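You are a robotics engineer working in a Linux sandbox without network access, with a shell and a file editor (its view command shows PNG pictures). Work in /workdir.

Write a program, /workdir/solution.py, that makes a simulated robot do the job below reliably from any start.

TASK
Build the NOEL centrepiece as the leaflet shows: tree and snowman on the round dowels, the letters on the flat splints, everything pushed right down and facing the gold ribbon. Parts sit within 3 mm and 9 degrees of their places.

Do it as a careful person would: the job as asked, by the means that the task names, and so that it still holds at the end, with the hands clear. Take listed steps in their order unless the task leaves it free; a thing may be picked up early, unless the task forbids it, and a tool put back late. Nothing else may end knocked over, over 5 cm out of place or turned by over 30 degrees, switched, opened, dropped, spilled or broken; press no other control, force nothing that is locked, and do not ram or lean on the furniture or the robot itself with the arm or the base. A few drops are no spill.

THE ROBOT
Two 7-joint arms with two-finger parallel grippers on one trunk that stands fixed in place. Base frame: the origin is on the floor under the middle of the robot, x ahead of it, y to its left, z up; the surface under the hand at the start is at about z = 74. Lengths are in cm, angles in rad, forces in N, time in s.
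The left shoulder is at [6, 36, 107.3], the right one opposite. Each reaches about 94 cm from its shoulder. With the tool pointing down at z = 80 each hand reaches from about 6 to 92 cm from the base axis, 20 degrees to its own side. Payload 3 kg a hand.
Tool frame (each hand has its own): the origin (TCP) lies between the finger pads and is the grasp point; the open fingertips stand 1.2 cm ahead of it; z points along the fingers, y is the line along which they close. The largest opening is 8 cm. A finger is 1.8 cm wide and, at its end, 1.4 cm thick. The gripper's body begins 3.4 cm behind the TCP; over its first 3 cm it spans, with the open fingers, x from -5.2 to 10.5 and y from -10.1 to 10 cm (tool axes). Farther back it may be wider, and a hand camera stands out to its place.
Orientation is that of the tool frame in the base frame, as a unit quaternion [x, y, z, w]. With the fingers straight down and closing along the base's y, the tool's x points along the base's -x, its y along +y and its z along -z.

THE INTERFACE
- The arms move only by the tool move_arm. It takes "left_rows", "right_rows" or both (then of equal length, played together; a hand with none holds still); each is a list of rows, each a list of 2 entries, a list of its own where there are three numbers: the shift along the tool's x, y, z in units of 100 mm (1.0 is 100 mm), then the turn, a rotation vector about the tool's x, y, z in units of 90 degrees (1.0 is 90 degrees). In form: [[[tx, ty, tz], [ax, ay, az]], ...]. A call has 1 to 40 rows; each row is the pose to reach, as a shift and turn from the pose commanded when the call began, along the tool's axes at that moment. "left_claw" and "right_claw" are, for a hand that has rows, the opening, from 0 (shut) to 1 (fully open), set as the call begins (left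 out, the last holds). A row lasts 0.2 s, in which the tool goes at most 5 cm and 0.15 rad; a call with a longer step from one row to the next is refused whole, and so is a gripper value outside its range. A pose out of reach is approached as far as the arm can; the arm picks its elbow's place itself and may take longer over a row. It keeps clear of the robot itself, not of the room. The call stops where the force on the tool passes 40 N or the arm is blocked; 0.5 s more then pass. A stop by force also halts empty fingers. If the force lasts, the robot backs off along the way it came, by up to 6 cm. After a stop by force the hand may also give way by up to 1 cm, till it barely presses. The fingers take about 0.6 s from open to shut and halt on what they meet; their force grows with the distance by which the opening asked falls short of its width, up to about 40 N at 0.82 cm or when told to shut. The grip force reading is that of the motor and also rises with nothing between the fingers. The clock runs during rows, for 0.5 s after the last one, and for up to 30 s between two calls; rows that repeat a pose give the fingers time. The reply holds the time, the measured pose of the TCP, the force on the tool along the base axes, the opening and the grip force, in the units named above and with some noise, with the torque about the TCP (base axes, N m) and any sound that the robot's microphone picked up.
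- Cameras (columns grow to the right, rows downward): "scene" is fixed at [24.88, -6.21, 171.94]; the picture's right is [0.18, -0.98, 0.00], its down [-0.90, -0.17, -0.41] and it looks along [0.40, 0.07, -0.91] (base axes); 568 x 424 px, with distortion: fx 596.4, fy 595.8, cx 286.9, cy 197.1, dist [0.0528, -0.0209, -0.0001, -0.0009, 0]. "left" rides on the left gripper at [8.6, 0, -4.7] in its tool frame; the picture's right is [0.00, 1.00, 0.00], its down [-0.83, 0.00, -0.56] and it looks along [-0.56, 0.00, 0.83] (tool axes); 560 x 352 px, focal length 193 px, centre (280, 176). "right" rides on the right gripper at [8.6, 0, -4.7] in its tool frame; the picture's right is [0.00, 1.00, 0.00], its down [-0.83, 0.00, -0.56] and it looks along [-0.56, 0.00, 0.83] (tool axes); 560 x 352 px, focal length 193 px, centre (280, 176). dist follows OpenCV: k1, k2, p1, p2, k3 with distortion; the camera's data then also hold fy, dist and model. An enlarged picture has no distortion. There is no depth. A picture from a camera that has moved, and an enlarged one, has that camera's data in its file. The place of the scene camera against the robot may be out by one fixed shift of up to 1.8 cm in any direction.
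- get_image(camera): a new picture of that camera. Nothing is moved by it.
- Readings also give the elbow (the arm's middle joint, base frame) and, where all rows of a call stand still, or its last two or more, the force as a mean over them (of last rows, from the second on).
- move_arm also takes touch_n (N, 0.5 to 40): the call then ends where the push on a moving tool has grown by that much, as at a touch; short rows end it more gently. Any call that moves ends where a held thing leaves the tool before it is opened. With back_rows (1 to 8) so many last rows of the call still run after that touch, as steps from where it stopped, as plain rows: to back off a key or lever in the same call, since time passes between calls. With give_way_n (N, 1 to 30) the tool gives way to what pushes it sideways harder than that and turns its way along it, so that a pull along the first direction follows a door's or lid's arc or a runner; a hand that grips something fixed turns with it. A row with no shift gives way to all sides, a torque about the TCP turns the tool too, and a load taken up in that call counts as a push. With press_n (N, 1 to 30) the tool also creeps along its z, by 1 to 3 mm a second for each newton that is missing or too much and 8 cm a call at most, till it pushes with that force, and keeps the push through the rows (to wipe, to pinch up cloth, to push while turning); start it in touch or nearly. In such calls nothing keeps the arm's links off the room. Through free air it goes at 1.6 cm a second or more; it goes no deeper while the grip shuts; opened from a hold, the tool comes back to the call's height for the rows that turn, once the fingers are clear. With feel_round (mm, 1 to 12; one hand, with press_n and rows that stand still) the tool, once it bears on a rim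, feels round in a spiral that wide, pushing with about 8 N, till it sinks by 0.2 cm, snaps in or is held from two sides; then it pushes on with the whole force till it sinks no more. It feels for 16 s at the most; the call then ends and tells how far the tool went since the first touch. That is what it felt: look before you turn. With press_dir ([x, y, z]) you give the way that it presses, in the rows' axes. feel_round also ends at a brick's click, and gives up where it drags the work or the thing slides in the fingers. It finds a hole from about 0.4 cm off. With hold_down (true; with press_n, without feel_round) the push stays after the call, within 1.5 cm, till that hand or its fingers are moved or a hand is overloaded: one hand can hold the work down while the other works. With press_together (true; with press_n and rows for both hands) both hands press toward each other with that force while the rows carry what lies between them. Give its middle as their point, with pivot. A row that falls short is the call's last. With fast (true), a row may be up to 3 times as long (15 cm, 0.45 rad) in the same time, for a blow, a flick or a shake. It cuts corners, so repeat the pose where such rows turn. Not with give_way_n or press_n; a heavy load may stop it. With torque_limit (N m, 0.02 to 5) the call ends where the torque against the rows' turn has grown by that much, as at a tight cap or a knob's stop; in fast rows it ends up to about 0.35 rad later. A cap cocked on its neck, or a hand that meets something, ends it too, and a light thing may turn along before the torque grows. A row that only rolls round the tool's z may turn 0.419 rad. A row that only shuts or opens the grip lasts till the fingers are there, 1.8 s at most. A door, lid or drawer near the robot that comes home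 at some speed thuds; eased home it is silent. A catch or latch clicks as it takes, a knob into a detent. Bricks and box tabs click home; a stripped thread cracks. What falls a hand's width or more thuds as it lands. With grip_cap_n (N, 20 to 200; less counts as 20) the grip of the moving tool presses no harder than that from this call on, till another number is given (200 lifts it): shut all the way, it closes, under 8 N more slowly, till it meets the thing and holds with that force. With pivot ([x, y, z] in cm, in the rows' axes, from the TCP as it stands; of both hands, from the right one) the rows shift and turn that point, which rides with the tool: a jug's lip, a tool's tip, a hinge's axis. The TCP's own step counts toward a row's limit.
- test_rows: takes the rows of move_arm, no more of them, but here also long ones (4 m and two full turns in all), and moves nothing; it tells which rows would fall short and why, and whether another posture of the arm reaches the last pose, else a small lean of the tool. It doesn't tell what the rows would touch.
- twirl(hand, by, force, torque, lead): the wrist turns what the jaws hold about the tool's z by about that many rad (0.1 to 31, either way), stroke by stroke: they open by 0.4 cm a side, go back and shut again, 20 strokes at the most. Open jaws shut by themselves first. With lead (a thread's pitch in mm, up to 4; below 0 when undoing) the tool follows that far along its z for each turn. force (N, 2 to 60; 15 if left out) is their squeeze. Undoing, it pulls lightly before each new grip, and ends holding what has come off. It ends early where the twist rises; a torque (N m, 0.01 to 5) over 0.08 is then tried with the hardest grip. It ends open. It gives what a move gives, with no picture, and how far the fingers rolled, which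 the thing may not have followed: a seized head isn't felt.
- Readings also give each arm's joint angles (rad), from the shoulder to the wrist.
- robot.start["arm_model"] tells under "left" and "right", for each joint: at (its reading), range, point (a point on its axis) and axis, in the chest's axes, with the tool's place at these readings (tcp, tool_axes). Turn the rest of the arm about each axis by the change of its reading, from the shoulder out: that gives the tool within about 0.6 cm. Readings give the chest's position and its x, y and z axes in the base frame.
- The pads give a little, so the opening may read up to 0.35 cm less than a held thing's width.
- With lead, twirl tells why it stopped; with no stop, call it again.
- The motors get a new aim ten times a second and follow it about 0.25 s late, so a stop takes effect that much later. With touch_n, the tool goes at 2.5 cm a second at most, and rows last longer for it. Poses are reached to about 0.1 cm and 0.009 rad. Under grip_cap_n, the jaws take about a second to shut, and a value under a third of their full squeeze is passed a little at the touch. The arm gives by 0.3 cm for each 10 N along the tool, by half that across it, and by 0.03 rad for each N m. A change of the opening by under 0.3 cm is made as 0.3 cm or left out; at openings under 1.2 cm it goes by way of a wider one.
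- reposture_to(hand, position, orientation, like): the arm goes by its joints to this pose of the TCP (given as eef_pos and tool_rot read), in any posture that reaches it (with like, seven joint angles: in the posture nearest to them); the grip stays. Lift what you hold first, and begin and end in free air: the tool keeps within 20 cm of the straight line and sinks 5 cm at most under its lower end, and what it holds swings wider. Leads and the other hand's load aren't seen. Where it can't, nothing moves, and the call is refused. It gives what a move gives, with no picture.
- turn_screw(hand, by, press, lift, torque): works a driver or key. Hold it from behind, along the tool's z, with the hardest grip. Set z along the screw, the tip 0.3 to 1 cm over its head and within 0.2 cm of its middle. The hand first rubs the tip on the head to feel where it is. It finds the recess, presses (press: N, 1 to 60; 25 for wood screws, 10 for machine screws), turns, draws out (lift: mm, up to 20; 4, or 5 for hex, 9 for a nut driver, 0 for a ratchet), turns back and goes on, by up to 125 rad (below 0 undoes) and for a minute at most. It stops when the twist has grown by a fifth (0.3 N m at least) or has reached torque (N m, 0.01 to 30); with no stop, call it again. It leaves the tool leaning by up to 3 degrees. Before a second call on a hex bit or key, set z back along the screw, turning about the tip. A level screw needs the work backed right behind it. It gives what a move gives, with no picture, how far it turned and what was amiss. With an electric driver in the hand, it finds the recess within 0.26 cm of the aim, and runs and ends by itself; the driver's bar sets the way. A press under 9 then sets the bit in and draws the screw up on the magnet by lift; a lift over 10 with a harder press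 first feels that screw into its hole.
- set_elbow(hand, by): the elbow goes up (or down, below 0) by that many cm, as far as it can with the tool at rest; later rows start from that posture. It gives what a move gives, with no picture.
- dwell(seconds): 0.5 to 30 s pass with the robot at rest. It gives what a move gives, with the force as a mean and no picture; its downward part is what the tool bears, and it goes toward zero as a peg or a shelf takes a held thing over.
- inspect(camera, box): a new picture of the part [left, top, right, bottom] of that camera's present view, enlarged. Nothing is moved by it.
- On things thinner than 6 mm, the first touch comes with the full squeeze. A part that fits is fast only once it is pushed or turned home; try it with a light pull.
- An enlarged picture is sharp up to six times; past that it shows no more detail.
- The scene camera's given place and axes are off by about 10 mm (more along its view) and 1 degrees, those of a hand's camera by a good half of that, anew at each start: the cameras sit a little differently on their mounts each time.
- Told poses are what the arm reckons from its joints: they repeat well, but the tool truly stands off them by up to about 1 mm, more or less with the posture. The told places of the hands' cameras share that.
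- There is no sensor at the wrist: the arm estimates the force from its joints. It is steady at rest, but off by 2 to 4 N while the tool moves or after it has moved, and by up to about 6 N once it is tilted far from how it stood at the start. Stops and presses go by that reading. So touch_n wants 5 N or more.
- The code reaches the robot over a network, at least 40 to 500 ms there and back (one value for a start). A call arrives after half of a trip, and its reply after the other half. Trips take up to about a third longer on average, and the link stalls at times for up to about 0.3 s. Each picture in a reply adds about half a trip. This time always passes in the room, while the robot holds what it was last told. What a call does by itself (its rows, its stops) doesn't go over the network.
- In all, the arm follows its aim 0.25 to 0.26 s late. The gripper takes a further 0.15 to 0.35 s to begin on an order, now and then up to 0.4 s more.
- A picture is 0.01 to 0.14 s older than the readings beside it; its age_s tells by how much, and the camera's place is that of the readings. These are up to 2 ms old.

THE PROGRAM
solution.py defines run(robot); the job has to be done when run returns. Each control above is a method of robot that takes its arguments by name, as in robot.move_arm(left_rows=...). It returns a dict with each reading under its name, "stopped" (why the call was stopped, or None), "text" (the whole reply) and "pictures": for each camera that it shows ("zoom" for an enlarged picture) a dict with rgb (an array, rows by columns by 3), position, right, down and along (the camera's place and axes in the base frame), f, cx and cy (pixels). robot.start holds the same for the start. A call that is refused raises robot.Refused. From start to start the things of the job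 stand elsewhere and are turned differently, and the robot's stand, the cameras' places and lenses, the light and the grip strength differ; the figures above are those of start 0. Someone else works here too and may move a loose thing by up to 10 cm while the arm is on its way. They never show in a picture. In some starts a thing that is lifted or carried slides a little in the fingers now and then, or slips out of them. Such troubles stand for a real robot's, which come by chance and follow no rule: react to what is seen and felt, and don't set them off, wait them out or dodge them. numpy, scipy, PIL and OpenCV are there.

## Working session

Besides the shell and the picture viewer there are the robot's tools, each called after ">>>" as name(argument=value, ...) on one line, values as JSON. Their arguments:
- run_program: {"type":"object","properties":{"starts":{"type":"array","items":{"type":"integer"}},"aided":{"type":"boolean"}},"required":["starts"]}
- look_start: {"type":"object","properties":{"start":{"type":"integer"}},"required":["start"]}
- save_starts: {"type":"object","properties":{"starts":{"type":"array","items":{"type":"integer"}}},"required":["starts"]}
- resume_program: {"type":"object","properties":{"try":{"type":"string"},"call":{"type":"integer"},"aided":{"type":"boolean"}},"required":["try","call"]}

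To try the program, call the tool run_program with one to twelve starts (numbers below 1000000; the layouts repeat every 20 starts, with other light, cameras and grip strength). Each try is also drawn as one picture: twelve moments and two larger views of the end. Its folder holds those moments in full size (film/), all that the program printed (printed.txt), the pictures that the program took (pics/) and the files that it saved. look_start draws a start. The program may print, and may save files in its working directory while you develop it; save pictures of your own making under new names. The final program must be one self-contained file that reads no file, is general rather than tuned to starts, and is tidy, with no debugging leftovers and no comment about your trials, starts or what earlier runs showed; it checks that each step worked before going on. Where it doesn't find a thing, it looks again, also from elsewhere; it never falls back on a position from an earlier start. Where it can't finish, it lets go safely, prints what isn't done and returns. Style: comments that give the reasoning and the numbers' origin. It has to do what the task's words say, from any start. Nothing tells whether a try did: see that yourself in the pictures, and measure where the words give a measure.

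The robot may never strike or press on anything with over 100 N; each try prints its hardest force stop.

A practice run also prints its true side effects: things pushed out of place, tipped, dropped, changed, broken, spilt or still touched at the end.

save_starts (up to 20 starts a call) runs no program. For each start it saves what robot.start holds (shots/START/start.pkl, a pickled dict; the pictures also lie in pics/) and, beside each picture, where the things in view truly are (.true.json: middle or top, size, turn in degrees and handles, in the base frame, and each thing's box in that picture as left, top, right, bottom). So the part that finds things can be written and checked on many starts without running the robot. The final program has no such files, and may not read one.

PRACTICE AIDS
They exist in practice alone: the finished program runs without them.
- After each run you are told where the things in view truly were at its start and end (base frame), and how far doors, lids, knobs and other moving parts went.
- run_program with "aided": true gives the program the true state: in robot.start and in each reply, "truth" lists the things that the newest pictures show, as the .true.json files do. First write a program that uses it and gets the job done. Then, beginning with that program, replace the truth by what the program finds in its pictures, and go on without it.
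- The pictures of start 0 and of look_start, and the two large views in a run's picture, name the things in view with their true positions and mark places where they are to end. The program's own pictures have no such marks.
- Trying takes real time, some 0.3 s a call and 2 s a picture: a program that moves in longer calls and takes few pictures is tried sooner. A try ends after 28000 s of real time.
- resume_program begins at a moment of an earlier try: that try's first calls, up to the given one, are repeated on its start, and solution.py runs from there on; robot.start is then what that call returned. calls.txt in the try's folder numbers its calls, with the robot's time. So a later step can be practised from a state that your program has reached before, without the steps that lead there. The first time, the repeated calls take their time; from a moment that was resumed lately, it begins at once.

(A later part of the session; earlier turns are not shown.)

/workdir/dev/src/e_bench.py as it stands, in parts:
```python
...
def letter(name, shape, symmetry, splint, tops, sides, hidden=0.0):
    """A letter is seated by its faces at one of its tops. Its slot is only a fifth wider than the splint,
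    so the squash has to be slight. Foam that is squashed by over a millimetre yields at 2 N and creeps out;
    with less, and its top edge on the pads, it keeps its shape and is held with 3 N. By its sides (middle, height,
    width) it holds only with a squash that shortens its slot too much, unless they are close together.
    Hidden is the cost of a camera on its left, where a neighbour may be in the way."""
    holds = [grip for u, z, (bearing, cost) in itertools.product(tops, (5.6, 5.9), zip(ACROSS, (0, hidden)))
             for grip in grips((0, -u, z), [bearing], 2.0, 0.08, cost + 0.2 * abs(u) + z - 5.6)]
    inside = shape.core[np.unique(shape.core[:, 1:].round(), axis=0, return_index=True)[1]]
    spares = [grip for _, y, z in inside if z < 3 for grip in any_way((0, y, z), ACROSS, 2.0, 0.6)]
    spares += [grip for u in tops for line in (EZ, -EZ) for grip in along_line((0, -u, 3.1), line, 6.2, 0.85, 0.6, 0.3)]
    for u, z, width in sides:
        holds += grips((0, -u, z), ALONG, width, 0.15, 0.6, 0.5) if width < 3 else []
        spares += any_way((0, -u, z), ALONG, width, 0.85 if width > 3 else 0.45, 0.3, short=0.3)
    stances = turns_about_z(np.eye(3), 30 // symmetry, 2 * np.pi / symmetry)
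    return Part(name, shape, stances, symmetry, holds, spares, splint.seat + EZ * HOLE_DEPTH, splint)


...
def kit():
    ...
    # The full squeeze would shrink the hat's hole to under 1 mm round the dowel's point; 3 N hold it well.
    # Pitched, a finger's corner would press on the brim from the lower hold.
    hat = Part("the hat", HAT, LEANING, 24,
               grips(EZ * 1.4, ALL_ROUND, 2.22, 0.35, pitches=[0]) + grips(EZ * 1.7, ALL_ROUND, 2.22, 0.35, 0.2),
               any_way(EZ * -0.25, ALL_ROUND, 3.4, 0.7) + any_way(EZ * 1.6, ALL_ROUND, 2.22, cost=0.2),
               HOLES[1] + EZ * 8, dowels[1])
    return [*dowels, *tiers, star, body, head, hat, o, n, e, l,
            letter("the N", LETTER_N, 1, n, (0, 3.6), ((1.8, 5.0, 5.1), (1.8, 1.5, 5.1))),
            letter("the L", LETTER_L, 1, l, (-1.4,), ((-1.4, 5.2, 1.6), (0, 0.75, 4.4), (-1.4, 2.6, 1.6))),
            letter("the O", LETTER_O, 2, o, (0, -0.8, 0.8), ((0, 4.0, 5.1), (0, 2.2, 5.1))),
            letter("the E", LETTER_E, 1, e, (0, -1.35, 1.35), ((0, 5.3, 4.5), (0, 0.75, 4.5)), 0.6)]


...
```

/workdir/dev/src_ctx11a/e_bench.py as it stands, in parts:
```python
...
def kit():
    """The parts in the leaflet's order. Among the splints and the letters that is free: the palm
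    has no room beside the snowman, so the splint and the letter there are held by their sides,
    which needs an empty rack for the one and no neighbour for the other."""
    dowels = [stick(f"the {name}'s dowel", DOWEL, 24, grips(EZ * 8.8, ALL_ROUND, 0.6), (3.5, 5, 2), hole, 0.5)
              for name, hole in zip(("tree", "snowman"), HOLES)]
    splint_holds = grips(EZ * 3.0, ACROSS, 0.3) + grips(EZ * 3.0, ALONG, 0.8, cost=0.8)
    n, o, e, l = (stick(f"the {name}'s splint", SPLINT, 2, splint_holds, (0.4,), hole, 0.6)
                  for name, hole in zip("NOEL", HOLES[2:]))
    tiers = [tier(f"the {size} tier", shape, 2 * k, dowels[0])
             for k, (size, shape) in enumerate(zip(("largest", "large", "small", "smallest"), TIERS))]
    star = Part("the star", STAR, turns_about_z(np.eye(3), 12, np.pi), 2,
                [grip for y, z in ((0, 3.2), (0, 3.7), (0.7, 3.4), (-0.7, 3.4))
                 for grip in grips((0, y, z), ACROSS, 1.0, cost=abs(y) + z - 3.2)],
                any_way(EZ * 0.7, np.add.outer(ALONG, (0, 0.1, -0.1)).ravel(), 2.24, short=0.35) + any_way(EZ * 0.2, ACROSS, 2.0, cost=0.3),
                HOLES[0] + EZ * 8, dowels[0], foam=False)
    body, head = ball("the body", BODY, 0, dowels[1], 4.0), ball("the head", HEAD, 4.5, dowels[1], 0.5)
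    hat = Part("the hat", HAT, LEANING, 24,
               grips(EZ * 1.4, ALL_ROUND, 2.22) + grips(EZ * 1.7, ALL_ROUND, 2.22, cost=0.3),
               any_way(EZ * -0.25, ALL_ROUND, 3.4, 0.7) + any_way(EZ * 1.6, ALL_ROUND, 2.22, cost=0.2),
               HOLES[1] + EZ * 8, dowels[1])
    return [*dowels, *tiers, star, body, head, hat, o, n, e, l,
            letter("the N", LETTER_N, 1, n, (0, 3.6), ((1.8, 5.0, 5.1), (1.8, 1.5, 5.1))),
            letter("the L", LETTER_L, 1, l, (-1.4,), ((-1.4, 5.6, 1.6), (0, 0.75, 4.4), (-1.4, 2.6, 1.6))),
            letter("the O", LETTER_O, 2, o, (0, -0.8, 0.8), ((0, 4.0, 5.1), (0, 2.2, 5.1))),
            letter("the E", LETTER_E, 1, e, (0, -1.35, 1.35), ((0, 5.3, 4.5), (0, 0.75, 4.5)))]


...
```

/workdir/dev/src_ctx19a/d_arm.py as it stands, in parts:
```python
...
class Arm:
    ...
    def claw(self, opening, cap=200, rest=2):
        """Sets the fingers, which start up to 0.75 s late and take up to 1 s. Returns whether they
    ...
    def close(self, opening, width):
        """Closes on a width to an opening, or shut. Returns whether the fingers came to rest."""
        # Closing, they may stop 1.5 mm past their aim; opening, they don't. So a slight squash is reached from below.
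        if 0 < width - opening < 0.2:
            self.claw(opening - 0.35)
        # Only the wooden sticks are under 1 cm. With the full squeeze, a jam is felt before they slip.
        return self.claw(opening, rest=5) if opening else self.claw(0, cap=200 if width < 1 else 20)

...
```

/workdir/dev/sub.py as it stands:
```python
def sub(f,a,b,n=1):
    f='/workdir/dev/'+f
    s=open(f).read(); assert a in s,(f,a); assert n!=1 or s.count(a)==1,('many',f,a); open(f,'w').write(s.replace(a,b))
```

```bash
cd /workdir; sed -n 1,71p dev/src/b_yparts.py | grep -n -i -B1 -A6 "LETTER_L"; cat dev/hook_let.py | head -50
```

```text
64-                         bar(-0.65, 2.25, 4.7, 6.2)])
65:LETTER_L = letter_shape([bar(-2.2, -0.6, 0, 6.2), bar(-0.6, 2.2, 0, 1.5)])
66-
67-DOWEL_RACK = Shape([("wood", box((-1.3, -3.3, 0), (1.3, 3.3, 2.4)))])
68-SPLINT_RACK = Shape([("wood", box((-1.3, -5.2, 0), (1.3, 5.2, 1.4)))])
69-# The leaflet leans back on its props; its frame lies under the middle of its lower edge.
70-LEAFLET = Shape([("cream", np.array([(x, y, z) for x, z in ((0, 0.4), (15.3, 26.9), (19.3, 0), (0.7, 0))
71-                                     for y in (-21, 21)]))], spacing=0.8)
def series(arm,cmd,cap,n=7):
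    for k in range(4):
        arm.attempt(*[arm.aim]*2,opening=cmd,grip_cap_n=cap); out=[(arm.width,arm.squeeze)]
        for _ in range(n): arm.read(arm.robot.dwell(seconds=0.5)); out.append((arm.width,arm.squeeze))
        log('   series',round(cmd,2),cap,' '.join('%.2f/%.1f'%o for o in out))
        if arm.width<cmd+0.03 and np.ptp([o[0] for o in out[-5:]])<0.05 or k==3: return
        arm.attempt(*[arm.aim]*5,opening=cmd+1.2)
def exact(arm,goal):
    arm.move(goal,step=1.0); e=(goal-arm.measured)[:3,3]
    arm.aim=arm.measured; arm.move(goal); log('   exact',e,'->',(goal-arm.measured)[:3,3])
def work(job):
    job.prepare(); b=job.bench
    for idx,w,cmd in ((14,2.0,1.55),(15,1.6,1.25),(16,2.0,1.55),(17,2.0,1.55)):
        part=b.parts[idx]; part.grips=[g for g in part.grips if g.width==w]
        try:
            for k in range(3):
                plan=job.next_step(part); arm=plan.arm; direct=gap(plan.goal,b.seat(part))[0]<0.01
                oc=arm.claw; arm.claw=lambda o,**k: series(arm,cmd,200)
                try: job.pick(plan)
                finally: arm.claw=oc
                if direct: break
                job.set_down(plan)
            seat=plan.goal; hover=shifted(seat@inverse(arm.load.pose),EZ*(part.depth+4))
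            entry=pose(job.sight(arm,part,hover),seat[:3,:3]); arm.move(*job.over(arm,hover))
            tool=inverse(job.in_hand(arm)); arm.move(shifted(entry,EZ*1.2)@tool,step=1.5); best=(9,0)
            for dx in (0,0.06,-0.06,0.12,-0.12,0.18,-0.18,None):
                tool=inverse(job.in_hand(arm)); g=shifted(entry,(best[1] if dx is None else dx,0,0))@tool
                exact(arm,shifted(g,EZ*0.3)); arm.attempt(shifted(g,EZ*0.15),step=0.08); F0=arm.force
                for z in (-0.28,) if dx is not None else (-0.3,-0.5,-0.7,-0.9,-1.1,-1.25):
                    why=arm.attempt(shifted(g,EZ*z),step=0.08); lag=(arm.measured-shifted(g,EZ*z))[:3,3]
                    log('    dx',dx,'z',z,'lag',lag,'F',arm.force-F0,'w',arm.width,arm.squeeze)
                if dx is None: break
                best=min(best,(lag[2]+0.03*(arm.force-F0)[2]+0.2*abs(dx),dx))
                arm.attempt(shifted(g,EZ*0.4),step=0.3)
            job.in_hand(arm); job.let_go(arm,seat); job.examine(arm,part)
        except Mishap as e: log('fail',e); job.recover()
Job.work=work
```

```bash
cd /workdir/dev; cp -r src src_ctx20a; cat > e.py <<'EOF'
from sub import sub
sub('src/e_bench.py', "ALONG, width, 0.15, 0.6, 0.5) if", "ALONG, width, 0.08, 0.6, 0.5) if")
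sub('src/e_bench.py', "((-1.4, 5.2, 1.6), (0, 0.75, 4.4)", "((-1.4, 5.6, 1.6), (0, 0.75, 4.4)")
sub('src/d_arm.py', '''        """Closes on a width to an opening, or shut. Returns whether the fingers came to rest."""''',
'''        """Closes on a width to an opening, or shut. Returns whether the fingers came to rest there."""''')
sub('src/d_arm.py', '''            self.claw(opening - 0.35)
''', '''            self.claw(opening - 0.35)
            return self.claw(opening, rest=5) and self.width > opening - 0.07
''')
EOF
python e.py; awk 'length>120' src/*.py; ./build.sh hook_log.py; python -m py_compile ../solution.py && echo ok
```

```text
ok
```

>>> run_program(starts=[169,170,171,172,173,174,175,176])

```text
start 169: the program ran to its end; ended at 1741 s after 1428 calls; force stops 0; side effects: none; picture: runs/069_start169/film.png
truly, at the start (base frame, cm): round bamboo dowel middle [59.1, 18.9, 80.4], turned -90.0 degrees; round bamboo dowel middle [59.3, 15.1, 80.4], turned -90.0 degrees; largest green tree tier middle [50.8, 9.0, 75.9], turned -90.0 degrees; large green tree tier middle [33.2, 23.6, 75.7], turned 72.0 degrees; small green tree tier middle [33.3, 2.4, 75.8], turned 25.0 degrees; smallest green tree tier middle [42.8, 8.8, 75.9], turned -90.0 degrees; gold tree star middle [59.2, 7.0, 77.1], turned -90.0 degrees; snowman body middle [60.1, -20.2, 77.1], turned 91.0 degrees; snowman head middle [63.7, -40.7, 76.6], turned 2.0 degrees; black snowman hat middle [43.3, -38.2, 75.9], turned 43.0 degrees; red letter n middle [51.1, -35.1, 78.0], turned -178.0 degrees; red letter o middle [37.4, -30.9, 78.0], turned 178.0 degrees; red letter e middle [36.1, -41.3, 78.0], turned -66.0 degrees; red letter l middle [49.8, -30.2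, 78.0], turned -90.0 degrees; white foam plinth middle [45.8, -10.0, 76.3], turned -90.0 degrees; centrepiece work board middle [48.8, -10.0, 75.6], turned -90.0 degrees
truly, at the end (base frame, cm): flat bamboo splint middle [42.3, -19.1, 77.2], turned 90.0 degrees; largest green tree tier middle [48.4, -2.8, 78.7], turned -107.0 degrees; large green tree tier middle [48.4, -2.8, 80.7], turned -37.0 degrees; small green tree tier middle [48.4, -2.8, 82.7], turned -96.0 degrees; smallest green tree tier middle [48.4, -2.8, 84.7], turned -90.0 degrees; gold tree star middle [48.4, -2.8, 87.9], turned -90.0 degrees; snowman body middle [48.5, -17.1, 79.9], turned -90.0 degrees; snowman head middle [47.9, -17.1, 83.9], turned -90.0 degrees; black snowman hat middle [48.5, -17.1, 86.7], turned -60.0 degrees; red letter n middle [42.2, -1.1, 80.8], turned -90.0 degrees; red letter o middle [42.2, -7.4, 80.8], turned 90.0 degrees; red letter e middle [42.3, -13.4, 80.8], turned -90.0 degrees; red letter l middle [42.3, -19.1, 80.8], turned -90.0 degrees
The centrepiece is built.

start 170: the program ran to its end; ended at 1956 s after 1487 calls; force stops 0; side effects: none; picture: runs/069_start170/film.png
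truly, at the start (base frame, cm): round bamboo dowel middle [64.1, 33.9, 80.4], turned -90.0 degrees; round bamboo dowel middle [64.3, 30.1, 80.4], turned -90.0 degrees; flat bamboo splint middle [44.3, 36.8, 76.5], turned -90.0 degrees; flat bamboo splint middle [44.3, 34.2, 76.5], turned -90.0 degrees; flat bamboo splint middle [44.3, 31.6, 76.5], turned -90.0 degrees; flat bamboo splint middle [44.3, 29.0, 76.5], turned -90.0 degrees; largest green tree tier middle [55.8, 24.0, 75.9], turned -90.0 degrees; large green tree tier middle [40.2, 31.9, 75.9], turned 99.0 degrees; small green tree tier middle [41.0, 10.5, 75.9], turned -95.0 degrees; smallest green tree tier middle [48.7, 28.8, 75.9], turned -75.0 degrees; gold tree star middle [71.2, 27.4, 76.2], turned 59.0 degrees; snowman body middle [75.4, -25.0, 76.2], turned 8.0 degrees; snowman head middle [63.7, -19.5, 76.6], turned -90.0 degrees; black snowman hat middle [61.3, -27.9, 75.9], turned 154.0 degrees; red letter n middle [53.3, -24.5, 78.0], turned 94.0 degrees; red letter o middle [46.3, -15.3, 78.0], turned -90.0 degrees
truly, at the end (base frame, cm): flat bamboo splint middle [47.3, -4.2, 77.2], turned 90.0 degrees; largest green tree tier middle [53.4, 12.1, 78.7], turned -107.0 degrees; large green tree tier middle [53.4, 12.1, 80.7], turned 15.0 degrees; small green tree tier middle [53.4, 12.1, 82.7], turned -164.0 degrees; smallest green tree tier middle [53.4, 12.2, 84.7], turned -44.0 degrees; gold tree star middle [53.4, 12.2, 87.9], turned -89.0 degrees; snowman body middle [53.4, -2.2, 79.9], turned -90.0 degrees; snowman head middle [52.9, -2.2, 83.9], turned -90.0 degrees; black snowman hat middle [53.5, -2.2, 86.7], turned 109.0 degrees; red letter n middle [47.2, 13.8, 80.8],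 turned -90.0 degrees; red letter o middle [47.2, 7.5, 80.8], turned -90.0 degrees; red letter e middle [47.2, 1.5, 80.8], turned -90.0 degrees; red letter l middle [47.2, -4.1, 80.8], turned -90.0 degrees
the body: it is turned
The centrepiece is built.

start 171: the program ran to its end; ended at 1761 s after 1489 calls; force stops 1, the hardest at 40 N; side effects: none; picture: runs/069_start171/film.png
truly, at the start (base frame, cm): round bamboo dowel middle [59.1, 28.9, 80.4], turned -90.0 degrees; round bamboo dowel middle [59.3, 25.1, 80.4], turned -90.0 degrees; largest green tree tier middle [50.8, 19.0, 75.9], turned -90.0 degrees; large green tree tier middle [34.9, 16.2, 75.9], turned 63.0 degrees; small green tree tier middle [62.8, 33.5, 75.9], turned -44.0 degrees; smallest green tree tier middle [47.0, 24.6, 75.9], turned 89.0 degrees; gold tree star middle [59.2, 17.0, 77.1], turned -90.0 degrees; snowman body middle [57.9, -12.0, 77.1], turned 65.0 degrees; snowman head middle [59.4, -25.1, 76.6], turned -146.0 degrees; black snowman hat middle [60.7, -31.1, 75.9], turned -90.0 degrees; red letter n middle [49.8, -29.4, 78.0], turned -90.0 degrees; red letter o middle [45.2, -21.0, 78.0], turned -26.0 degrees; red letter e middle [45.7, -29.1, 78.0], turned -98.0 degrees; red letter l middle [52.6, -21.7, 78.0], turned 15.0 degrees; centrepiece leaflet middle [76.7, -7.1, 87.3], turned -95.0 degrees; white foam plinth middle [45.8, 0.0, 76.3], turned -90.0 degrees
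truly, at the end (base frame, cm): flat bamboo splint middle [42.2, 10.6, 77.2], turned -90.0 degrees; flat bamboo splint middle [42.2, -9.1, 77.2], turned 90.0 degrees; largest green tree tier middle [48.4, 7.2, 78.7], turned -105.0 degrees; large green tree tier middle [48.4, 7.2, 80.7], turned 60.0 degrees; small green tree tier middle [48.4, 7.2, 82.7], turned -30.0 degrees; smallest green tree tier middle [48.4, 7.2, 84.7], turned 60.0 degrees; gold tree star middle [48.4, 7.2, 87.9], turned -90.0 degrees; snowman body middle [48.4, -7.2, 79.9], turned -92.0 degrees; snowman head middle [47.9, -7.2, 83.9], turned -92.0 degrees; black snowman hat middle [48.4, -7.2, 86.7], turned -59.0 degrees; red letter n middle [42.2, 8.8, 80.8], turned -90.0 degrees; red letter o middle [42.2, 2.5, 80.8], turned 90.0 degrees; red letter e middle [42.2, -3.5, 80.8], turned -90.0 degrees; red letter l middle [42.2, -9.2, 80.8], turned -90.0 degrees
The centrepiece is built.

start 172: the program ran to its end; ended at 1777 s after 1660 calls; force stops 0; side effects: none; picture: runs/069_start172/film.png
truly, at the start (base frame, cm): round bamboo dowel middle [64.1, 33.9, 80.4], turned -90.0 degrees; round bamboo dowel middle [64.1, 30.0, 80.4], turned -90.0 degrees; flat bamboo splint middle [44.3, 36.8, 76.5], turned -90.0 degrees; flat bamboo splint middle [44.3, 34.2, 76.5], turned -90.0 degrees; flat bamboo splint middle [44.3, 31.6, 76.5], turned -90.0 degrees; flat bamboo splint middle [44.3, 29.0, 76.5], turned -90.0 degrees; largest green tree tier middle [55.8, 24.0, 75.9], turned -90.0 degrees; large green tree tier middle [50.0, 30.6, 75.9], turned 171.0 degrees; small green tree tier middle [64.1, 41.1, 75.9], turned 153.0 degrees; smallest green tree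 tier middle [47.8, 23.8, 75.9], turned -90.0 degrees; gold tree star middle [64.2, 22.0, 77.1], turned -90.0 degrees; snowman body middle [62.3, -8.5, 77.1], turned 4.0 degrees; snowman head middle [51.0, -30.8, 76.6], turned -79.0 degrees; black snowman hat middle [67.6, -27.3, 75.9], turned -20.0 degrees; red letter n middle [53.4, -22.8, 78.0], turned 71.0 degrees; red letter o middle [43.1, -15.9, 78.0], turned 149.0 degrees
truly, at the end (base frame, cm): flat bamboo splint middle [47.3, 15.7, 77.2], turned -90.0 degrees; largest green tree tier middle [53.4, 12.2, 78.7], turned -107.0 degrees; large green tree tier middle [53.4, 12.2, 80.7], turned 103.0 degrees; small green tree tier middle [53.4, 12.2, 82.7], turned 125.0 degrees; smallest green tree tier middle [53.4, 12.2, 84.7], turned -45.0 degrees; gold tree star middle [53.4, 12.2, 87.9], turned -90.0 degrees; snowman body middle [53.5, -2.2, 79.9], turned -90.0 degrees; snowman head middle [52.9, -2.2, 83.9], turned -90.0 degrees; black snowman hat middle [53.5, -2.2, 86.7], turned 7.0 degrees; red letter n middle [47.3, 13.8, 80.8], turned -90.0 degrees; red letter o middle [47.2, 7.5, 80.8], turned -89.0 degrees; red letter e middle [47.2, 1.6, 80.8], turned -89.0 degrees; red letter l middle [47.2, -4.1, 80.8], turned -90.0 degrees
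the N: it is not in the hand
the N: it is not in the hand
The centrepiece is built.

start 173: the program ran to its end; ended at 2111 s after 1616 calls; force stops 0; side effects: none; picture: runs/069_start173/film.png
truly, at the start (base frame, cm): round bamboo dowel middle [64.1, 23.9, 80.4], turned -90.0 degrees; round bamboo dowel middle [64.1, 20.0, 80.4], turned -90.0 degrees; flat bamboo splint middle [44.3, 26.8, 76.5], turned -90.0 degrees; flat bamboo splint middle [44.3, 24.2, 76.5], turned -90.0 degrees; largest green tree tier middle [55.8, 14.0, 75.9], turned -90.0 degrees; large green tree tier middle [37.5, 17.1, 75.6], turned 152.0 degrees; small green tree tier middle [49.9, 20.6, 75.9], turned -111.0 degrees; smallest green tree tier middle [60.8, -11.0, 75.9], turned 170.0 degrees; gold tree star middle [64.2, 12.0, 77.1], turned -90.0 degrees; snowman body middle [61.6, -16.9, 77.1], turned -154.0 degrees; snowman head middle [60.1, -37.6, 76.6], turned -92.0 degrees; black snowman hat middle [66.7, -36.0, 75.9], turned -94.0 degrees; red letter n middle [48.3, -40.1, 78.0], turned -42.0 degrees; red letter o middle [44.5, -29.0, 78.0], turned 24.0 degrees; red letter e middle [42.0, -40.6, 78.0], turned 27.0 degrees; red letter l middle [57.0, -27.0, 78.0], turned 116.0 degrees
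truly, at the end (base frame, cm): flat bamboo splint middle [47.2, -14.1, 77.2], turned 90.0 degrees; largest green tree tier middle [53.4, 2.2, 78.7], turned -90.0 degrees; large green tree tier middle [53.4, 2.2, 80.7], turned -102.0 degrees; small green tree tier middle [53.4, 2.2, 82.7], turned -147.0 degrees; smallest green tree tier middle [53.3, 2.1, 84.7], turned 142.0 degrees; gold tree star middle [53.3, 2.1, 87.9], turned -90.0 degrees; snowman body middle [53.4, -12.2, 79.9], turned -90.0 degrees; snowman head middle [52.8, -12.2, 83.9], turned -93.0 degrees; black snowman hat middle [53.4, -12.2, 86.7], turned -62.0 degrees; red letter n middle [47.2, 3.8, 80.8], turned -90.0 degrees; red letter o middle [47.2, -2.5, 80.8], turned 90.0 degrees; red letter e middle [47.2, -8.5, 80.8], turned -90.0 degrees; red letter l middle [47.2, -14.2, 80.8], turned -90.0 degrees
the head: something has been moved
The centrepiece is built.

start 174: the program ran to its end; ended at 1617 s after 1519 calls; force stops 0; side effects: none; picture: runs/069_start174/film.png
truly, at the start (base frame, cm): round bamboo dowel middle [59.1, 23.9, 80.4], turned -90.0 degrees; round bamboo dowel middle [59.3, 20.1, 80.4], turned -90.0 degrees; flat bamboo splint middle [39.3, 26.8, 76.5], turned -90.0 degrees; flat bamboo splint middle [39.3, 24.2, 76.5], turned -90.0 degrees; flat bamboo splint middle [39.3, 21.6, 76.5], turned -90.0 degrees; flat bamboo splint middle [39.3, 19.0, 76.5], turned -90.0 degrees; largest green tree tier middle [50.8, 14.0, 75.9], turned -90.0 degrees; large green tree tier middle [51.3, 29.8, 75.9], turned -5.0 degrees; small green tree tier middle [34.9, 33.9, 75.6], turned 168.0 degrees; smallest green tree tier middle [43.0, 17.1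, 75.9], turned 124.0 degrees; gold tree star middle [59.2, 12.0, 77.1], turned -90.0 degrees; snowman body middle [56.9, -20.4, 77.1], turned 35.0 degrees; snowman head middle [55.5, -30.5, 76.6], turned 100.0 degrees; black snowman hat middle [57.0, -40.7, 75.9], turned 121.0 degrees; red letter n middle [56.6, -35.5, 78.0], turned -6.0 degrees; red letter o middle [40.9, -23.6, 78.0], turned -177.0 degrees
truly, at the end (base frame, cm): flat bamboo splint middle [42.3, -8.4, 77.2], turned -90.0 degrees; flat bamboo splint middle [42.3, -14.0, 77.2], turned -90.0 degrees; largest green tree tier middle [48.5, 2.3, 78.7], turned -111.0 degrees; large green tree tier middle [48.4, 2.3, 80.7], turned -37.0 degrees; small green tree tier middle [48.4, 2.2, 82.7], turned 168.0 degrees; smallest green tree tier middle [48.4, 2.2, 84.7], turned 89.0 degrees; gold tree star middle [48.4, 2.2, 87.9], turned -91.0 degrees; snowman body middle [48.5, -12.1, 79.9], turned -90.0 degrees; snowman head middle [47.9, -12.1, 83.9], turned -90.0 degrees; black snowman hat middle [48.5, -12.1, 86.7], turned 163.0 degrees; red letter n middle [42.3, 3.9, 80.8], turned -90.0 degrees; red letter o middle [42.3, -2.4, 80.8], turned -90.0 degrees; red letter e middle [42.2, -8.4, 80.8], turned -90.0 degrees; red letter l middle [42.2, -14.1, 80.8], turned -90.0 degrees
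The centrepiece is built.

start 175: the program ran to its end; ended at 1720 s after 1449 calls; force stops 0; side effects: none; picture: runs/069_start175/film.png
truly, at the start (base frame, cm): round bamboo dowel middle [59.1, 23.9, 80.4], turned -90.0 degrees; round bamboo dowel middle [59.3, 20.1, 80.4], turned -90.0 degrees; flat bamboo splint middle [39.3, 26.8, 76.5], turned -90.0 degrees; flat bamboo splint middle [39.3, 24.2, 76.5], turned -90.0 degrees; flat bamboo splint middle [39.3, 21.6, 76.5], turned -90.0 degrees; flat bamboo splint middle [39.3, 19.0, 76.5], turned -90.0 degrees; largest green tree tier middle [53.2, 18.2, 75.9], turned -155.0 degrees; large green tree tier middle [36.2, 32.6, 75.9], turned -103.0 degrees; small green tree tier middle [58.2, 31.9, 75.9], turned 52.0 degrees; smallest green tree tier middle [42.8, 18.8, 75.9], turned -93.0 degrees; gold tree star middle [59.2, 12.0, 77.1], turned -90.0 degrees; snowman body middle [57.1, -20.9, 77.1], turned 24.0 degrees; snowman head middle [51.7, -41.3, 76.6], turned 33.0 degrees; black snowman hat middle [64.6, -36.2, 75.7], turned 57.0 degrees; red letter n middle [49.8, -34.3, 78.0], turned -90.0 degrees; red letter o middle [44.0, -29.3, 78.0], turned -67.0 degrees
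truly, at the end (base frame, cm): flat bamboo splint middle [42.2, -14.1, 77.2], turned 90.0 degrees; largest green tree tier middle [48.5, 2.1, 78.7], turned 152.0 degrees; large green tree tier middle [48.5, 2.2, 80.7], turned -133.0 degrees; small green tree tier middle [48.5, 2.1, 82.7], turned 11.0 degrees; smallest green tree tier middle [48.4, 2.2, 84.7], turned 175.0 degrees; gold tree star middle [48.4, 2.2, 87.9], turned -90.0 degrees; snowman body middle [48.4, -12.2, 79.9], turned -90.0 degrees; snowman head middle [47.9, -12.2, 83.9], turned -90.0 degrees; black snowman hat middle [48.4, -12.2, 86.7], turned 115.0 degrees; red letter n middle [42.3, 3.9, 80.8], turned -89.0 degrees; red letter o middle [42.2, -2.5, 80.8], turned -90.0 degrees; red letter e middle [42.2, -8.4, 80.8], turned -90.0 degrees; red letter l middle [42.3, -14.1, 80.8], turned -90.0 degrees
The centrepiece is built.

start 176: the program ran to its end; ended at 1924 s after 1467 calls; force stops 0; side effects: none; picture: runs/069_start176/film.png
truly, at the start (base frame, cm): round bamboo dowel middle [64.1, 23.9, 80.4], turned -90.0 degrees; round bamboo dowel middle [64.1, 20.0, 80.4], turned -90.0 degrees; flat bamboo splint middle [44.3, 26.8, 76.5], turned -90.0 degrees; flat bamboo splint middle [44.3, 24.2, 76.5], turned -90.0 degrees; flat bamboo splint middle [44.3, 21.6, 76.5], turned -90.0 degrees; flat bamboo splint middle [44.3, 19.0, 76.5], turned -90.0 degrees; largest green tree tier middle [53.6, 17.9, 75.9], turned -1.0 degrees; large green tree tier middle [51.4, 28.0, 75.9], turned -5.0 degrees; small green tree tier middle [59.5, 32.2, 75.9], turned 141.0 degrees; smallest green tree tier middle [47.8, 13.8, 75.9], turned -90.0 degrees; gold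 tree star middle [64.2, 12.0, 77.1], turned -90.0 degrees; snowman body middle [61.7, -15.3, 77.1], turned 67.0 degrees; snowman head middle [61.7, -38.4, 76.6], turned 112.0 degrees; black snowman hat middle [50.4, -39.8, 75.9], turned -27.0 degrees; red letter n middle [55.2, -35.2, 78.0], turned 95.0 degrees; red letter o middle [46.3, -25.3, 78.0], turned -90.0 degrees
truly, at the end (base frame, cm): flat bamboo splint middle [47.3, -2.4, 77.2], turned -90.0 degrees; flat bamboo splint middle [47.3, 5.7, 77.2], turned -90.0 degrees; flat bamboo splint middle [47.3, -14.0, 77.2], turned -89.0 degrees; largest green tree tier middle [53.4, 2.3, 78.7], turned 14.0 degrees; large green tree tier middle [53.4, 2.3, 80.7], turned -21.0 degrees; small green tree tier middle [53.4, 2.3, 82.7], turned 114.0 degrees; smallest green tree tier middle [53.4, 2.3, 84.7], turned -14.0 degrees; gold tree star middle [53.4, 2.3, 87.9], turned -91.0 degrees; snowman body middle [53.5, -12.1, 79.9], turned -88.0 degrees; snowman head middle [52.9, -12.1, 83.9], turned -89.0 degrees; black snowman hat middle [53.5, -12.1, 86.7], turned -134.0 degrees; red letter n middle [47.2, 3.9, 80.8], turned -90.0 degrees; red letter o middle [47.2, -2.4, 80.8], turned -90.0 degrees; red letter e middle [47.3, -8.4, 80.8], turned -90.0 degrees; red letter l middle [47.3, -14.0, 80.8], turned -89.0 degrees
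The centrepiece is built.
```

```bash
cd /workdir/runs; cp -r ../dev/src ../dev/src_ctx20b; for d in 069*; do echo "== $d"; awk '/== BUILD 14/{f=1} f' $d/log.txt | grep -E "PICK|close|sink|MISHAP|let go|hand w" | sed -E 's/^ *[0-9]+ +[0-9]+ +//' | awk '/^PICK/{printf "\n%s %s w%s: ",$2,$3,$8; next} /^close/{printf "C%s→%s/%s ",$2,$4,$5; next} /^hand/{printf "%s ",$5; next} /^sink/{printf "S%s ",substr($3,1,1); next} /^MISHAP/{printf "MISHAP(%s) ",$2; next} /^let go/{printf "go"}'; echo; done; awk '/== BUILD 14/{f=1} /== BUILD 15/{f=0} f' 069_start172/log.txt | cut -c1-190; grep -h -B3 -A3 "STOP.*force" 069_start171/log.txt | cut -c1-200
```

```text
== 069_start169

the N w2.0: C1.92→1.91/1.1 1.1 1.5 3.3 3.8 3.3 ST 2.0 ST go
the L w2.0: C1.92→1.99/2.1 2.1 2.4 2.4 go
the L w1.6: C1.52→1.6/2.6 2.6 2.3 2.4 2.2 2.8 ST 0.9 ST go
the O w2.0: C1.92→1.99/3.0 3.0 3.0 3.2 3.4 3.8 ST 3.5 ST go
the E w2.0: C1.92→1.95/2.7 2.7 2.6 2.6 3.2 3.4 ST 1.9 ST go
== 069_start170

the N w2.0: C1.92→1.94/2.3 2.3 1.6 3.2 3.8 3.6 ST 3.5 ST go
the L w2.0: C1.92→1.98/2.6 2.6 3.0 2.9 go
the L w1.6: C1.52→1.58/2.7 2.7 2.7 2.9 2.9 2.4 ST 2.5 ST go
the O w2.0: C1.92→2.02/3.2 3.2 C1.92→2.02/1.9 1.9 2.3 2.1 2.0 2.1 ST 2.3 ST go
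the E w2.0: C1.92→2.02/2.8 2.8 2.2 2.6 2.8 2.7 ST 2.6 ST go
== 069_start171

the N w2.0: C1.92→1.99/2.4 2.4 2.3 2.8 go
the N w2.0: C1.92→1.97/2.1 2.1 2.2 2.4 2.1 2.3 ST 2.8 ST go
the L w1.6: C1.52→1.6/2.3 2.3 2.3 1.9 1.9 2.2 ST 1.6 ST go
the O w2.0: C1.92→2.0/2.6 2.6 2.2 2.5 2.3 2.1 ST 2.2 ST go
the E w2.0: C1.92→2.0/1.9 1.9 1.7 1.4 1.9 1.9 ST 0.7 ST go
== 069_start172

the N w2.0: C1.92→2.0/3.1 3.1 3.0 3.2 go
the N w2.0: C1.92→1.97/1.7 1.7 2.0 MISHAP(sight) MISHAP(insert) MISHAP(step) 
the N w2.0: C1.92→1.97/0.8 0.8 0.8 0.0 MISHAP(in_hand) MISHAP(set_down) MISHAP(step) 
the N w2.0: C1.92→1.94/1.2 1.2 3.2 3.6 3.4 1.9 SF 2.1 1.9 2.4 2.2 ST 1.9 ST go
the L w1.6: C1.52→1.57/1.5 1.5 2.7 2.7 3.1 3.0 ST 2.8 ST go
the O w2.0: C1.92→2.0/3.4 3.4 3.6 3.4 3.3 3.7 ST 2.6 ST go
the E w2.0: C1.92→2.0/3.4 3.4 2.8 3.4 3.0 3.7 ST 3.5 ST go
== 069_start173

the N w2.0: C1.92→1.99/2.4 2.4 2.9 3.1 go
the N w2.0: C1.92→1.97/0.9 0.9 1.3 1.8 2.4 2.2 ST 1.8 ST go
the L w1.6: C1.52→1.58/3.1 3.1 2.4 2.3 1.5 3.0 ST 2.5 ST go
the O w2.0: C1.92→2.01/0.1 C1.89→2.01/3.0 3.0 2.9 2.9 2.9 3.0 ST 3.1 ST go
the E w2.0: C1.92→2.02/0.1 C1.89→1.99/3.3 3.3 3.8 3.3 go
the E w2.0: C1.92→1.99/3.1 3.1 3.0 3.1 2.8 2.6 ST 2.5 ST go
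== 069_start174

the N w2.0: C1.92→1.95/2.4 2.4 2.9 4.1 4.6 4.5 ST 4.5 ST go
the L w1.6: C1.52→1.52/2.2 2.2 1.0 1.7 1.1 1.2 ST 2.9 ST go
the O w2.0: C1.92→2.0/5.0 5.0 5.1 5.2 4.2 5.3 ST 4.7 ST go
the E w2.0: C1.92→1.95/3.5 3.5 4.3 2.2 go
the E w2.0: C1.92→2.0/5.1 5.1 5.1 4.9 5.0 5.0 ST 5.0 ST go
== 069_start175

the N w2.0: C1.92→1.96/1.3 1.3 1.2 2.9 3.8 3.7 ST 2.8 ST go
the L w2.0: C1.92→1.96/2.9 2.9 3.6 3.4 go
the L w1.6: C1.52→1.59/2.9 2.9 3.5 2.9 3.2 3.2 ST 2.0 ST go
the O w2.0: C1.92→2.0/4.2 4.2 4.6 4.9 4.4 4.4 ST 5.0 ST go
the E w2.0: C1.92→1.95/1.9 1.9 3.2 3.2 3.1 3.0 ST 1.3 ST go
== 069_start176

the N w2.0: C1.92→1.92/1.6 1.6 1.7 4.9 4.4 4.2 ST 3.9 ST go
the L w2.0: C1.92→1.96/3.0 3.0 3.4 1.8 go
the L w1.6: C1.52→1.58/3.8 3.8 3.4 1.4 1.8 1.4 ST 0.7 ST go
the O w2.0: C1.92→2.0/2.8 2.8 2.7 2.4 3.3 2.2 ST 2.9 ST go
the E w2.0: C1.92→1.98/3.7 3.7 4.2 3.9 go
the E w2.0: C1.92→1.98/4.8 4.8 4.9 4.9 4.6 4.4 ST 4.7 ST go
1032  1106 == BUILD 14 the N
1036  1115    untwist left [-0.12 -0.63 -0.29  2.26 -0.17  1.5  -0.34]
1037  1115 PICK the N right cost 0.68 w 2.0 open 3.4 at [0.  0.  5.6] from [ 53.3 -22.8  77.9] yaw 71 to [ 51.  -26.   74.8] yaw 0 lean [ 0. -0.] rise 0.00 q [-0.12 -0.64 -0.29  2.26 -0.17  
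1041  1120    refit the N True [141] sc 0.96 seen 33 d [0.01 0.03 0.04] r [-0.2  0.2  0.3] n1
1044  1124    refit the N True [142] sc 0.90 seen 35 d [ 0.03  0.04 -0.01] r [-0.1 -0.  -0.2] n1
1045  1125    STOP row 4 (right hand): the held thing left the tool [] [52.82, -24.42, 80.73] [-2.4, -1.3, -0.5]
1057  1138    close 1.92 True 2.0 3.1
1058  1138    hand w 2.0 N 3.1 rel [-0.06  0.01  0.09] [0.2 0.4 0.2] [143] sc 0.96 seen 23 n 1 z 80.84 F [-1.7 -1.6 -1.3]
1061  1142    hand w 2.0 N 3.0 rel [-0.05 -0.02  0.09] [-0.2  0.4 -0.2] [144] sc 0.95 seen 23 n 1 z 83.77 F [-1.3 -1.3 -2.9]
1066  1146    hand w 2.0 N 3.2 rel [-0.04 -0.01  0.08] [0.1 0.5 0. ] [145] sc 0.96 seen 23 n 1 z 82.28 F [-0.2  0.2 -3.4]
1068  1150    let go w 2.0 3.2 F [ 0.2 -0.6 -3.4] foot [ 0.03 -0.06  0.03]
1086  1174   study the N (array([ 52.9, -26.1,  78. ]), 'up', array([0., 0., 1.]), 'yaw 90') [146] sc 0.96 seen 160 d [ 0.03 -0.08  0.04] r [-0.1  0.1 -0.4] n5
1089  1180    untwist right [-0.12 -0.64 -0.28  2.27 -0.17  1.49 -0.34]
1090  1180 PICK the N left cost 2.34 w 2.0 open 3.4 at [0.  0.  5.6] from [ 52.9 -26.1  78. ] yaw -0 to [47.1 15.6 77.6] yaw -90 lean [-36.  -0.] rise 0.00 q [-0.12 -0.63 -0.29  2.26 -0.17  
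1094  1188    refit the N True [147] sc 0.98 seen 25 d [ 0.14 -0.   -0.06] r [-0.1  0.2  0.2] n1
1097  1191    refit the N True [148] sc 0.99 seen 16 d [ 0.06  0.03 -0.03] r [0.  0.4 0.7] n1
1113  1209    close 1.92 True 1.97 1.7
1114  1209    hand w 1.97 N 1.7 rel [0.02 0.02 0.06] [0.1 0.3 0.2] [149] sc 0.98 seen 14 n 1 z 80.70 F [-2.2  0.5  2.7]
1117  1213    hand w 1.97 N 2.0 rel [0.03 0.02 0.05] [ 0.1 -0.2  0. ] [150] sc 0.99 seen 14 n 1 z 83.62 F [-1.4  1.6  1.4]
1129  1225    sight MISHAP 
1129  1225   MISHAP sight it is not in the hand
1129  1225   MISHAP insert it is not in the hand
1129  1225   MISHAP step it is not in the hand
1140  1245    untwist left [-0.12 -0.64 -0.28  2.26 -0.17  1.49 -0.34]
1168  1268 find: missing [] found [('the N', [47.1, 10.5, 80.7], 0)] cpu 7
1180  1294   study the N (array([47.1, 10.5, 80.7]), 'up', array([0., 0., 1.]), 'yaw 1') [152] sc 0.95 seen 128 d [0.01 0.   0.06] r [-0.   0.  -0.2] n5
1182  1294 PICK the N left cost 2.32 w 2.0 open 3.4 at [ 0.  -3.6  5.6] from [47.1 10.5 80.7] yaw -89 to [51.  26.  74.8] yaw 0 lean [ 0. 24.] rise 0.00 q [ 0.41  0.14  0.19  2.42 -0.04  0.5
1186  1303    refit the N True [153] sc 0.97 seen 12 d [ 0.04 -0.02 -0.03] r [ 0.5 -0.   0. ] n1
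1189  1307    refit the N True [154] sc 0.99 seen 19 d [ 0.01 -0.06 -0.03] r [-0.5  0.1  0.1] n1
1198  1318    close 1.92 True 1.97 0.8
1199  1318    hand w 1.97 N 0.8 rel [-0.01  0.02  0.  ] [-0.1 -0.2  0.1] [155] sc 0.97 seen 13 n 1 z 83.45 F [-0.3 -0.7 -0.3]
1202  1321    hand w 1.97 N 0.8 rel [-0.03  0.03  0.01] [-0.  -0.4 -0.2] [156] sc 0.98 seen 15 n 1 z 86.44 F [-0.5 -0.8  0.2]
1204  1327    STOP  ['heard: thud'] [54.61, 26.04, 96.15] [-1.3, -0.4, -0.8]
1209  1332    hand w 1.97 N 0.0   n 0 z 82.29 F [ 0.  -1.1 -0.8]
1209  1332   MISHAP in_hand it is not in the hand
1209  1332   MISHAP set_down it is not in the hand
1209  1332   MISHAP step it is not in the hand
1245  1365 find: missing [] found [('the N', [52.8, 26.0, 77.9], 0)] cpu 6
1257  1390   study the N (array([52.8, 26. , 77.9]), 'up', array([0., 0., 1.]), 'yaw 90') [158] sc 0.96 seen 153 d [-0.    0.01  0.02] r [ 0.   0.  -0.2] n5
1258  1390 PICK the N left cost 1.70 w 2.0 open 3.4 at [0.  0.  5.6] from [52.8 26.  77.9] yaw 0 to [47.1 15.6 77.6] yaw -90 lean [-24.  -0.] rise 0.00 q [ 0.02  0.13  0.24  2.47 -0.06  0.54
1262  1396    refit the N True [159] sc 0.97 seen 29 d [-0.01  0.02  0.01] r [-0.1  0.1 -0.2] n1
1265  1400    refit the N True [160] sc 0.90 seen 18 d [-0.04  0.12  0.05] r [0.3 1.9 2.3] n1
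1266  1402    STOP row 3 (left hand): the held thing left the tool [] [50.86, 26.11, 80.82] [-1.2, 0.8, 1.4]
1278  1414    close 1.92 True 1.94 1.2
1279  1414    hand w 1.94 N 1.2 rel [-0.07  0.02 -0.07] [-0.1  2.4  0.2] [161] sc 0.92 seen 17 n 1 z 80.76 F [-1.6  0.8  1.7]
1282  1418    hand w 1.97 N 3.2 rel [-0.06  0.03 -0.13] [-0.3  2.9 -0.1] [162] sc 0.94 seen 17 n 1 z 83.75 F [-1.1  0.7  1. ]
1291  1427    sight [ 0.15 -0.02  0.02] [163] sc 0.94 seen 8 d [-0.   -0.07  0.  ] r [ 0.1 -0.3 -0. ] n1
1294  1428    hand w 2.0 N 3.6 rel [-0.16  0.02 -0.  ] [-0.4  3.3 -0.2] [164] sc 0.93 seen 16 n 1 z 88.43 F [-1.8  0.3  1.3]
1296  1430    hand w 2.0 N 3.4 rel [-0.14  0.02 -0.01] [-0.5  3.4 -0.2] [165] sc 0.93 seen 16 n 1 z 85.76 F [-1.8  0.1  0.3]
1299  1434    STOP row 7 (left hand): the held thing left the tool [] [47.18, 15.75, 84.33] [-2.0, 1.0, 2.0]
1301  1436    hand w 1.94 N 1.9 rel [-0.29  0.05 -0.36] [ 0.   2.8 -0.5] [166] sc 0.94 seen 15 n 3 z 83.98 F [-1.6 -0.1  0.7]
1301  1436    sink 0.55 False foot [-0.06 -0.13  0.37]
1303  1438    hand w 1.94 N 2.1 rel [-0.33  0.05 -0.34] [ 0.1  3.1 -0.6] [167] sc 0.94 seen 15 n 1 z 88.39 F [-0.6  1.5  0.9]
1312  1443    sight [ 0.17 -0.    0.07] [168] sc 0.94 seen 8 d [0.02 0.02 0.04] r [ 0.1 -0.  -1. ] n1
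1315  1445    hand w 1.94 N 1.9 rel [-0.18  0.05 -0.13] [ 0.1  2.9 -0.5] [169] sc 0.96 seen 17 n 1 z 88.05 F [-1.4  1.4  0.8]
1317  1447    hand w 1.94 N 2.4 rel [-0.16  0.05 -0.13] [ 0.   2.9 -0.5] [170] sc 0.96 seen 17 n 1 z 85.70 F [-2.2  1.2  1.1]
1321  1451    hand w 1.94 N 2.2 rel [-0.14  0.04 -0.1 ] [ 0.1  3.1 -0.4] [171] sc 0.94 seen 17 n 3 z 83.92 F [-2.1  0.2  0.1]
1321  1451    sink 0.55 True foot [ 0.05 -0.06 -0.03]
1324  1454    hand w 1.94 N 1.9 rel [-0.23  0.03 -0.16] [-0.1  2.5 -0.2] [172] sc 0.97 seen 15 n 3 z 83.24 F [-3.3  0.6  0.4]
1324  1454    sink 1.1 True foot [ 0.01 -0.14  0.1 ]
1324  1454    let go w 1.94 1.9 F [-3.3  0.6  0.4] foot [ 0.01 -0.14  0.  ]
1341  1474   examine the N (array([ 0.24, -0.04, -0.05]), 'yaw -0.1 tilt 0.1') [173] sc 0.96 seen 107
 413   496 PICK the smallest tier left cost 0.66 w 2.6 open 4.0 at [0.  0.  1.2] from [47.  24.6 75.7] yaw -62 to [48.4  7.2 83.6] yaw -75 lean [ 0. -0.] rise 0.00 q [ 0.06  0.19  0.62  2.33 -0.18  0.
 417   502    refit the smallest tier True [52] sc 0.98 seen 13 d [ 0.04 -0.05 -0.  ] r [-0.   0.1  0. ] n1
 420   507    refit the smallest tier True [53] sc 0.93 seen 12 d [ 0.05 -0.02 -0.02] r [0.1 0.2 0.2] n1
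 421   508    STOP row 2 (left hand): the force on the tool passed its limit at 40 N (the readings are from after the stop) [] [47.01, 24.62, 76.29] [1.0, -0.6, 0.6]
 423   511    close 0.00 True 1.53 20.8
 424   511    hand w 1.53 N 20.8 rel [-0.08  0.1  -0.14] [ 0.2 -2.1 -0.2] [54] sc 0.59 seen 8 n 48 z 76.26 F [ 0.9 -0.7  0.4]
 427   515    hand w 1.53 N 20.7 rel [-0.09  0.1  -0.13] [ 0.1 -2.5 -0.3] [55] sc 0.57 seen 9 n 48 z 79.30 F [-0.3 -0.1  0.3]
```

```bash
cd /workdir/dev; cat >> stat_let2.py <<'EOF'
print()
for L in 'NOEL':
  for cmd in (1.85,1.92):
    R=[r for r in rows if r['L']==L and r['w']==2.0 and r['at'][2]>5 and r['c'] and r['h'] and (r['c'][0]==1.85)==(cmd==1.85) and r['c'][0]>1.8]
    print(L,cmd,dict(Counter(r['end'] for r in R)),'N',np.percentile([r['c'][2] for r in R],(10,50,90)).round(1),'w',np.percentile([r['c'][1] for r in R],(10,50,90)).round(2),[(r['run'][:3]+r['run'][-4:],r['c'][1:]) for r in R if r['end']=='drop'])
B=defaultdict(list)
for r in rows:
    if r['w']==2.0 and r['at'][2]>5 and r['c'] and r['h'] and r['c'][0]>1.8: B[min(int(r['c'][2]*2)/2,4)].append(r['end'])
for k in sorted(B): print(k,len(B[k]),B[k].count('drop'))
EOF
python stat_let2.py | tail -18
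```

```text
N 1.85 {'ok': 107, 'drop': 3, 'other': 4} N [2.  2.8 6.6] w [1.87 1.92 2.  ] [('054rt94', (1.94, 1.7)), ('062t122', (1.89, 2.2)), ('064t137', (1.9, 1.7))]
N 1.92 {'ok': 24, 'other': 1, 'drop': 1} N [1.1 1.9 3.4] w [1.93 1.96 2.  ] [('069t172', (1.97, 0.8))]
O 1.85 {'ok': 82, 'drop': 2, 'other': 1} N [3.8 5.4 7.2] w [1.96 1.99 2.01] [('058t107', (1.91, 3.1)), ('062t125', (2.02, 5.0))]
O 1.92 {'ok': 16, 'drop': 1} N [2.5 3.4 5. ] w [1.94 2.   2.01] [('068t165', (1.72, 6.6))]
E 1.85 {'ok': 98, 'drop': 2, 'other': 6} N [1.6 3.9 5.4] w [1.87 1.95 2.  ] [('052rt86', (1.89, 0.8)), ('053rt84', (1.84, 2.2))]
E 1.92 {'ok': 21} N [1.9 3.1 4.9] w [1.95 1.99 2.01] []
L 1.85 {'ok': 27} N [2.1 3.  3.6] w [1.88 1.92 1.96] []
L 1.92 {'ok': 5} N [2.3 2.9 3. ] w [1.96 1.98 1.99] []
0.0 1 0
0.5 5 2
1.0 16 0
1.5 24 2
2.0 53 2
2.5 43 0
3.0 38 1
3.5 41 0
4 180 2
```

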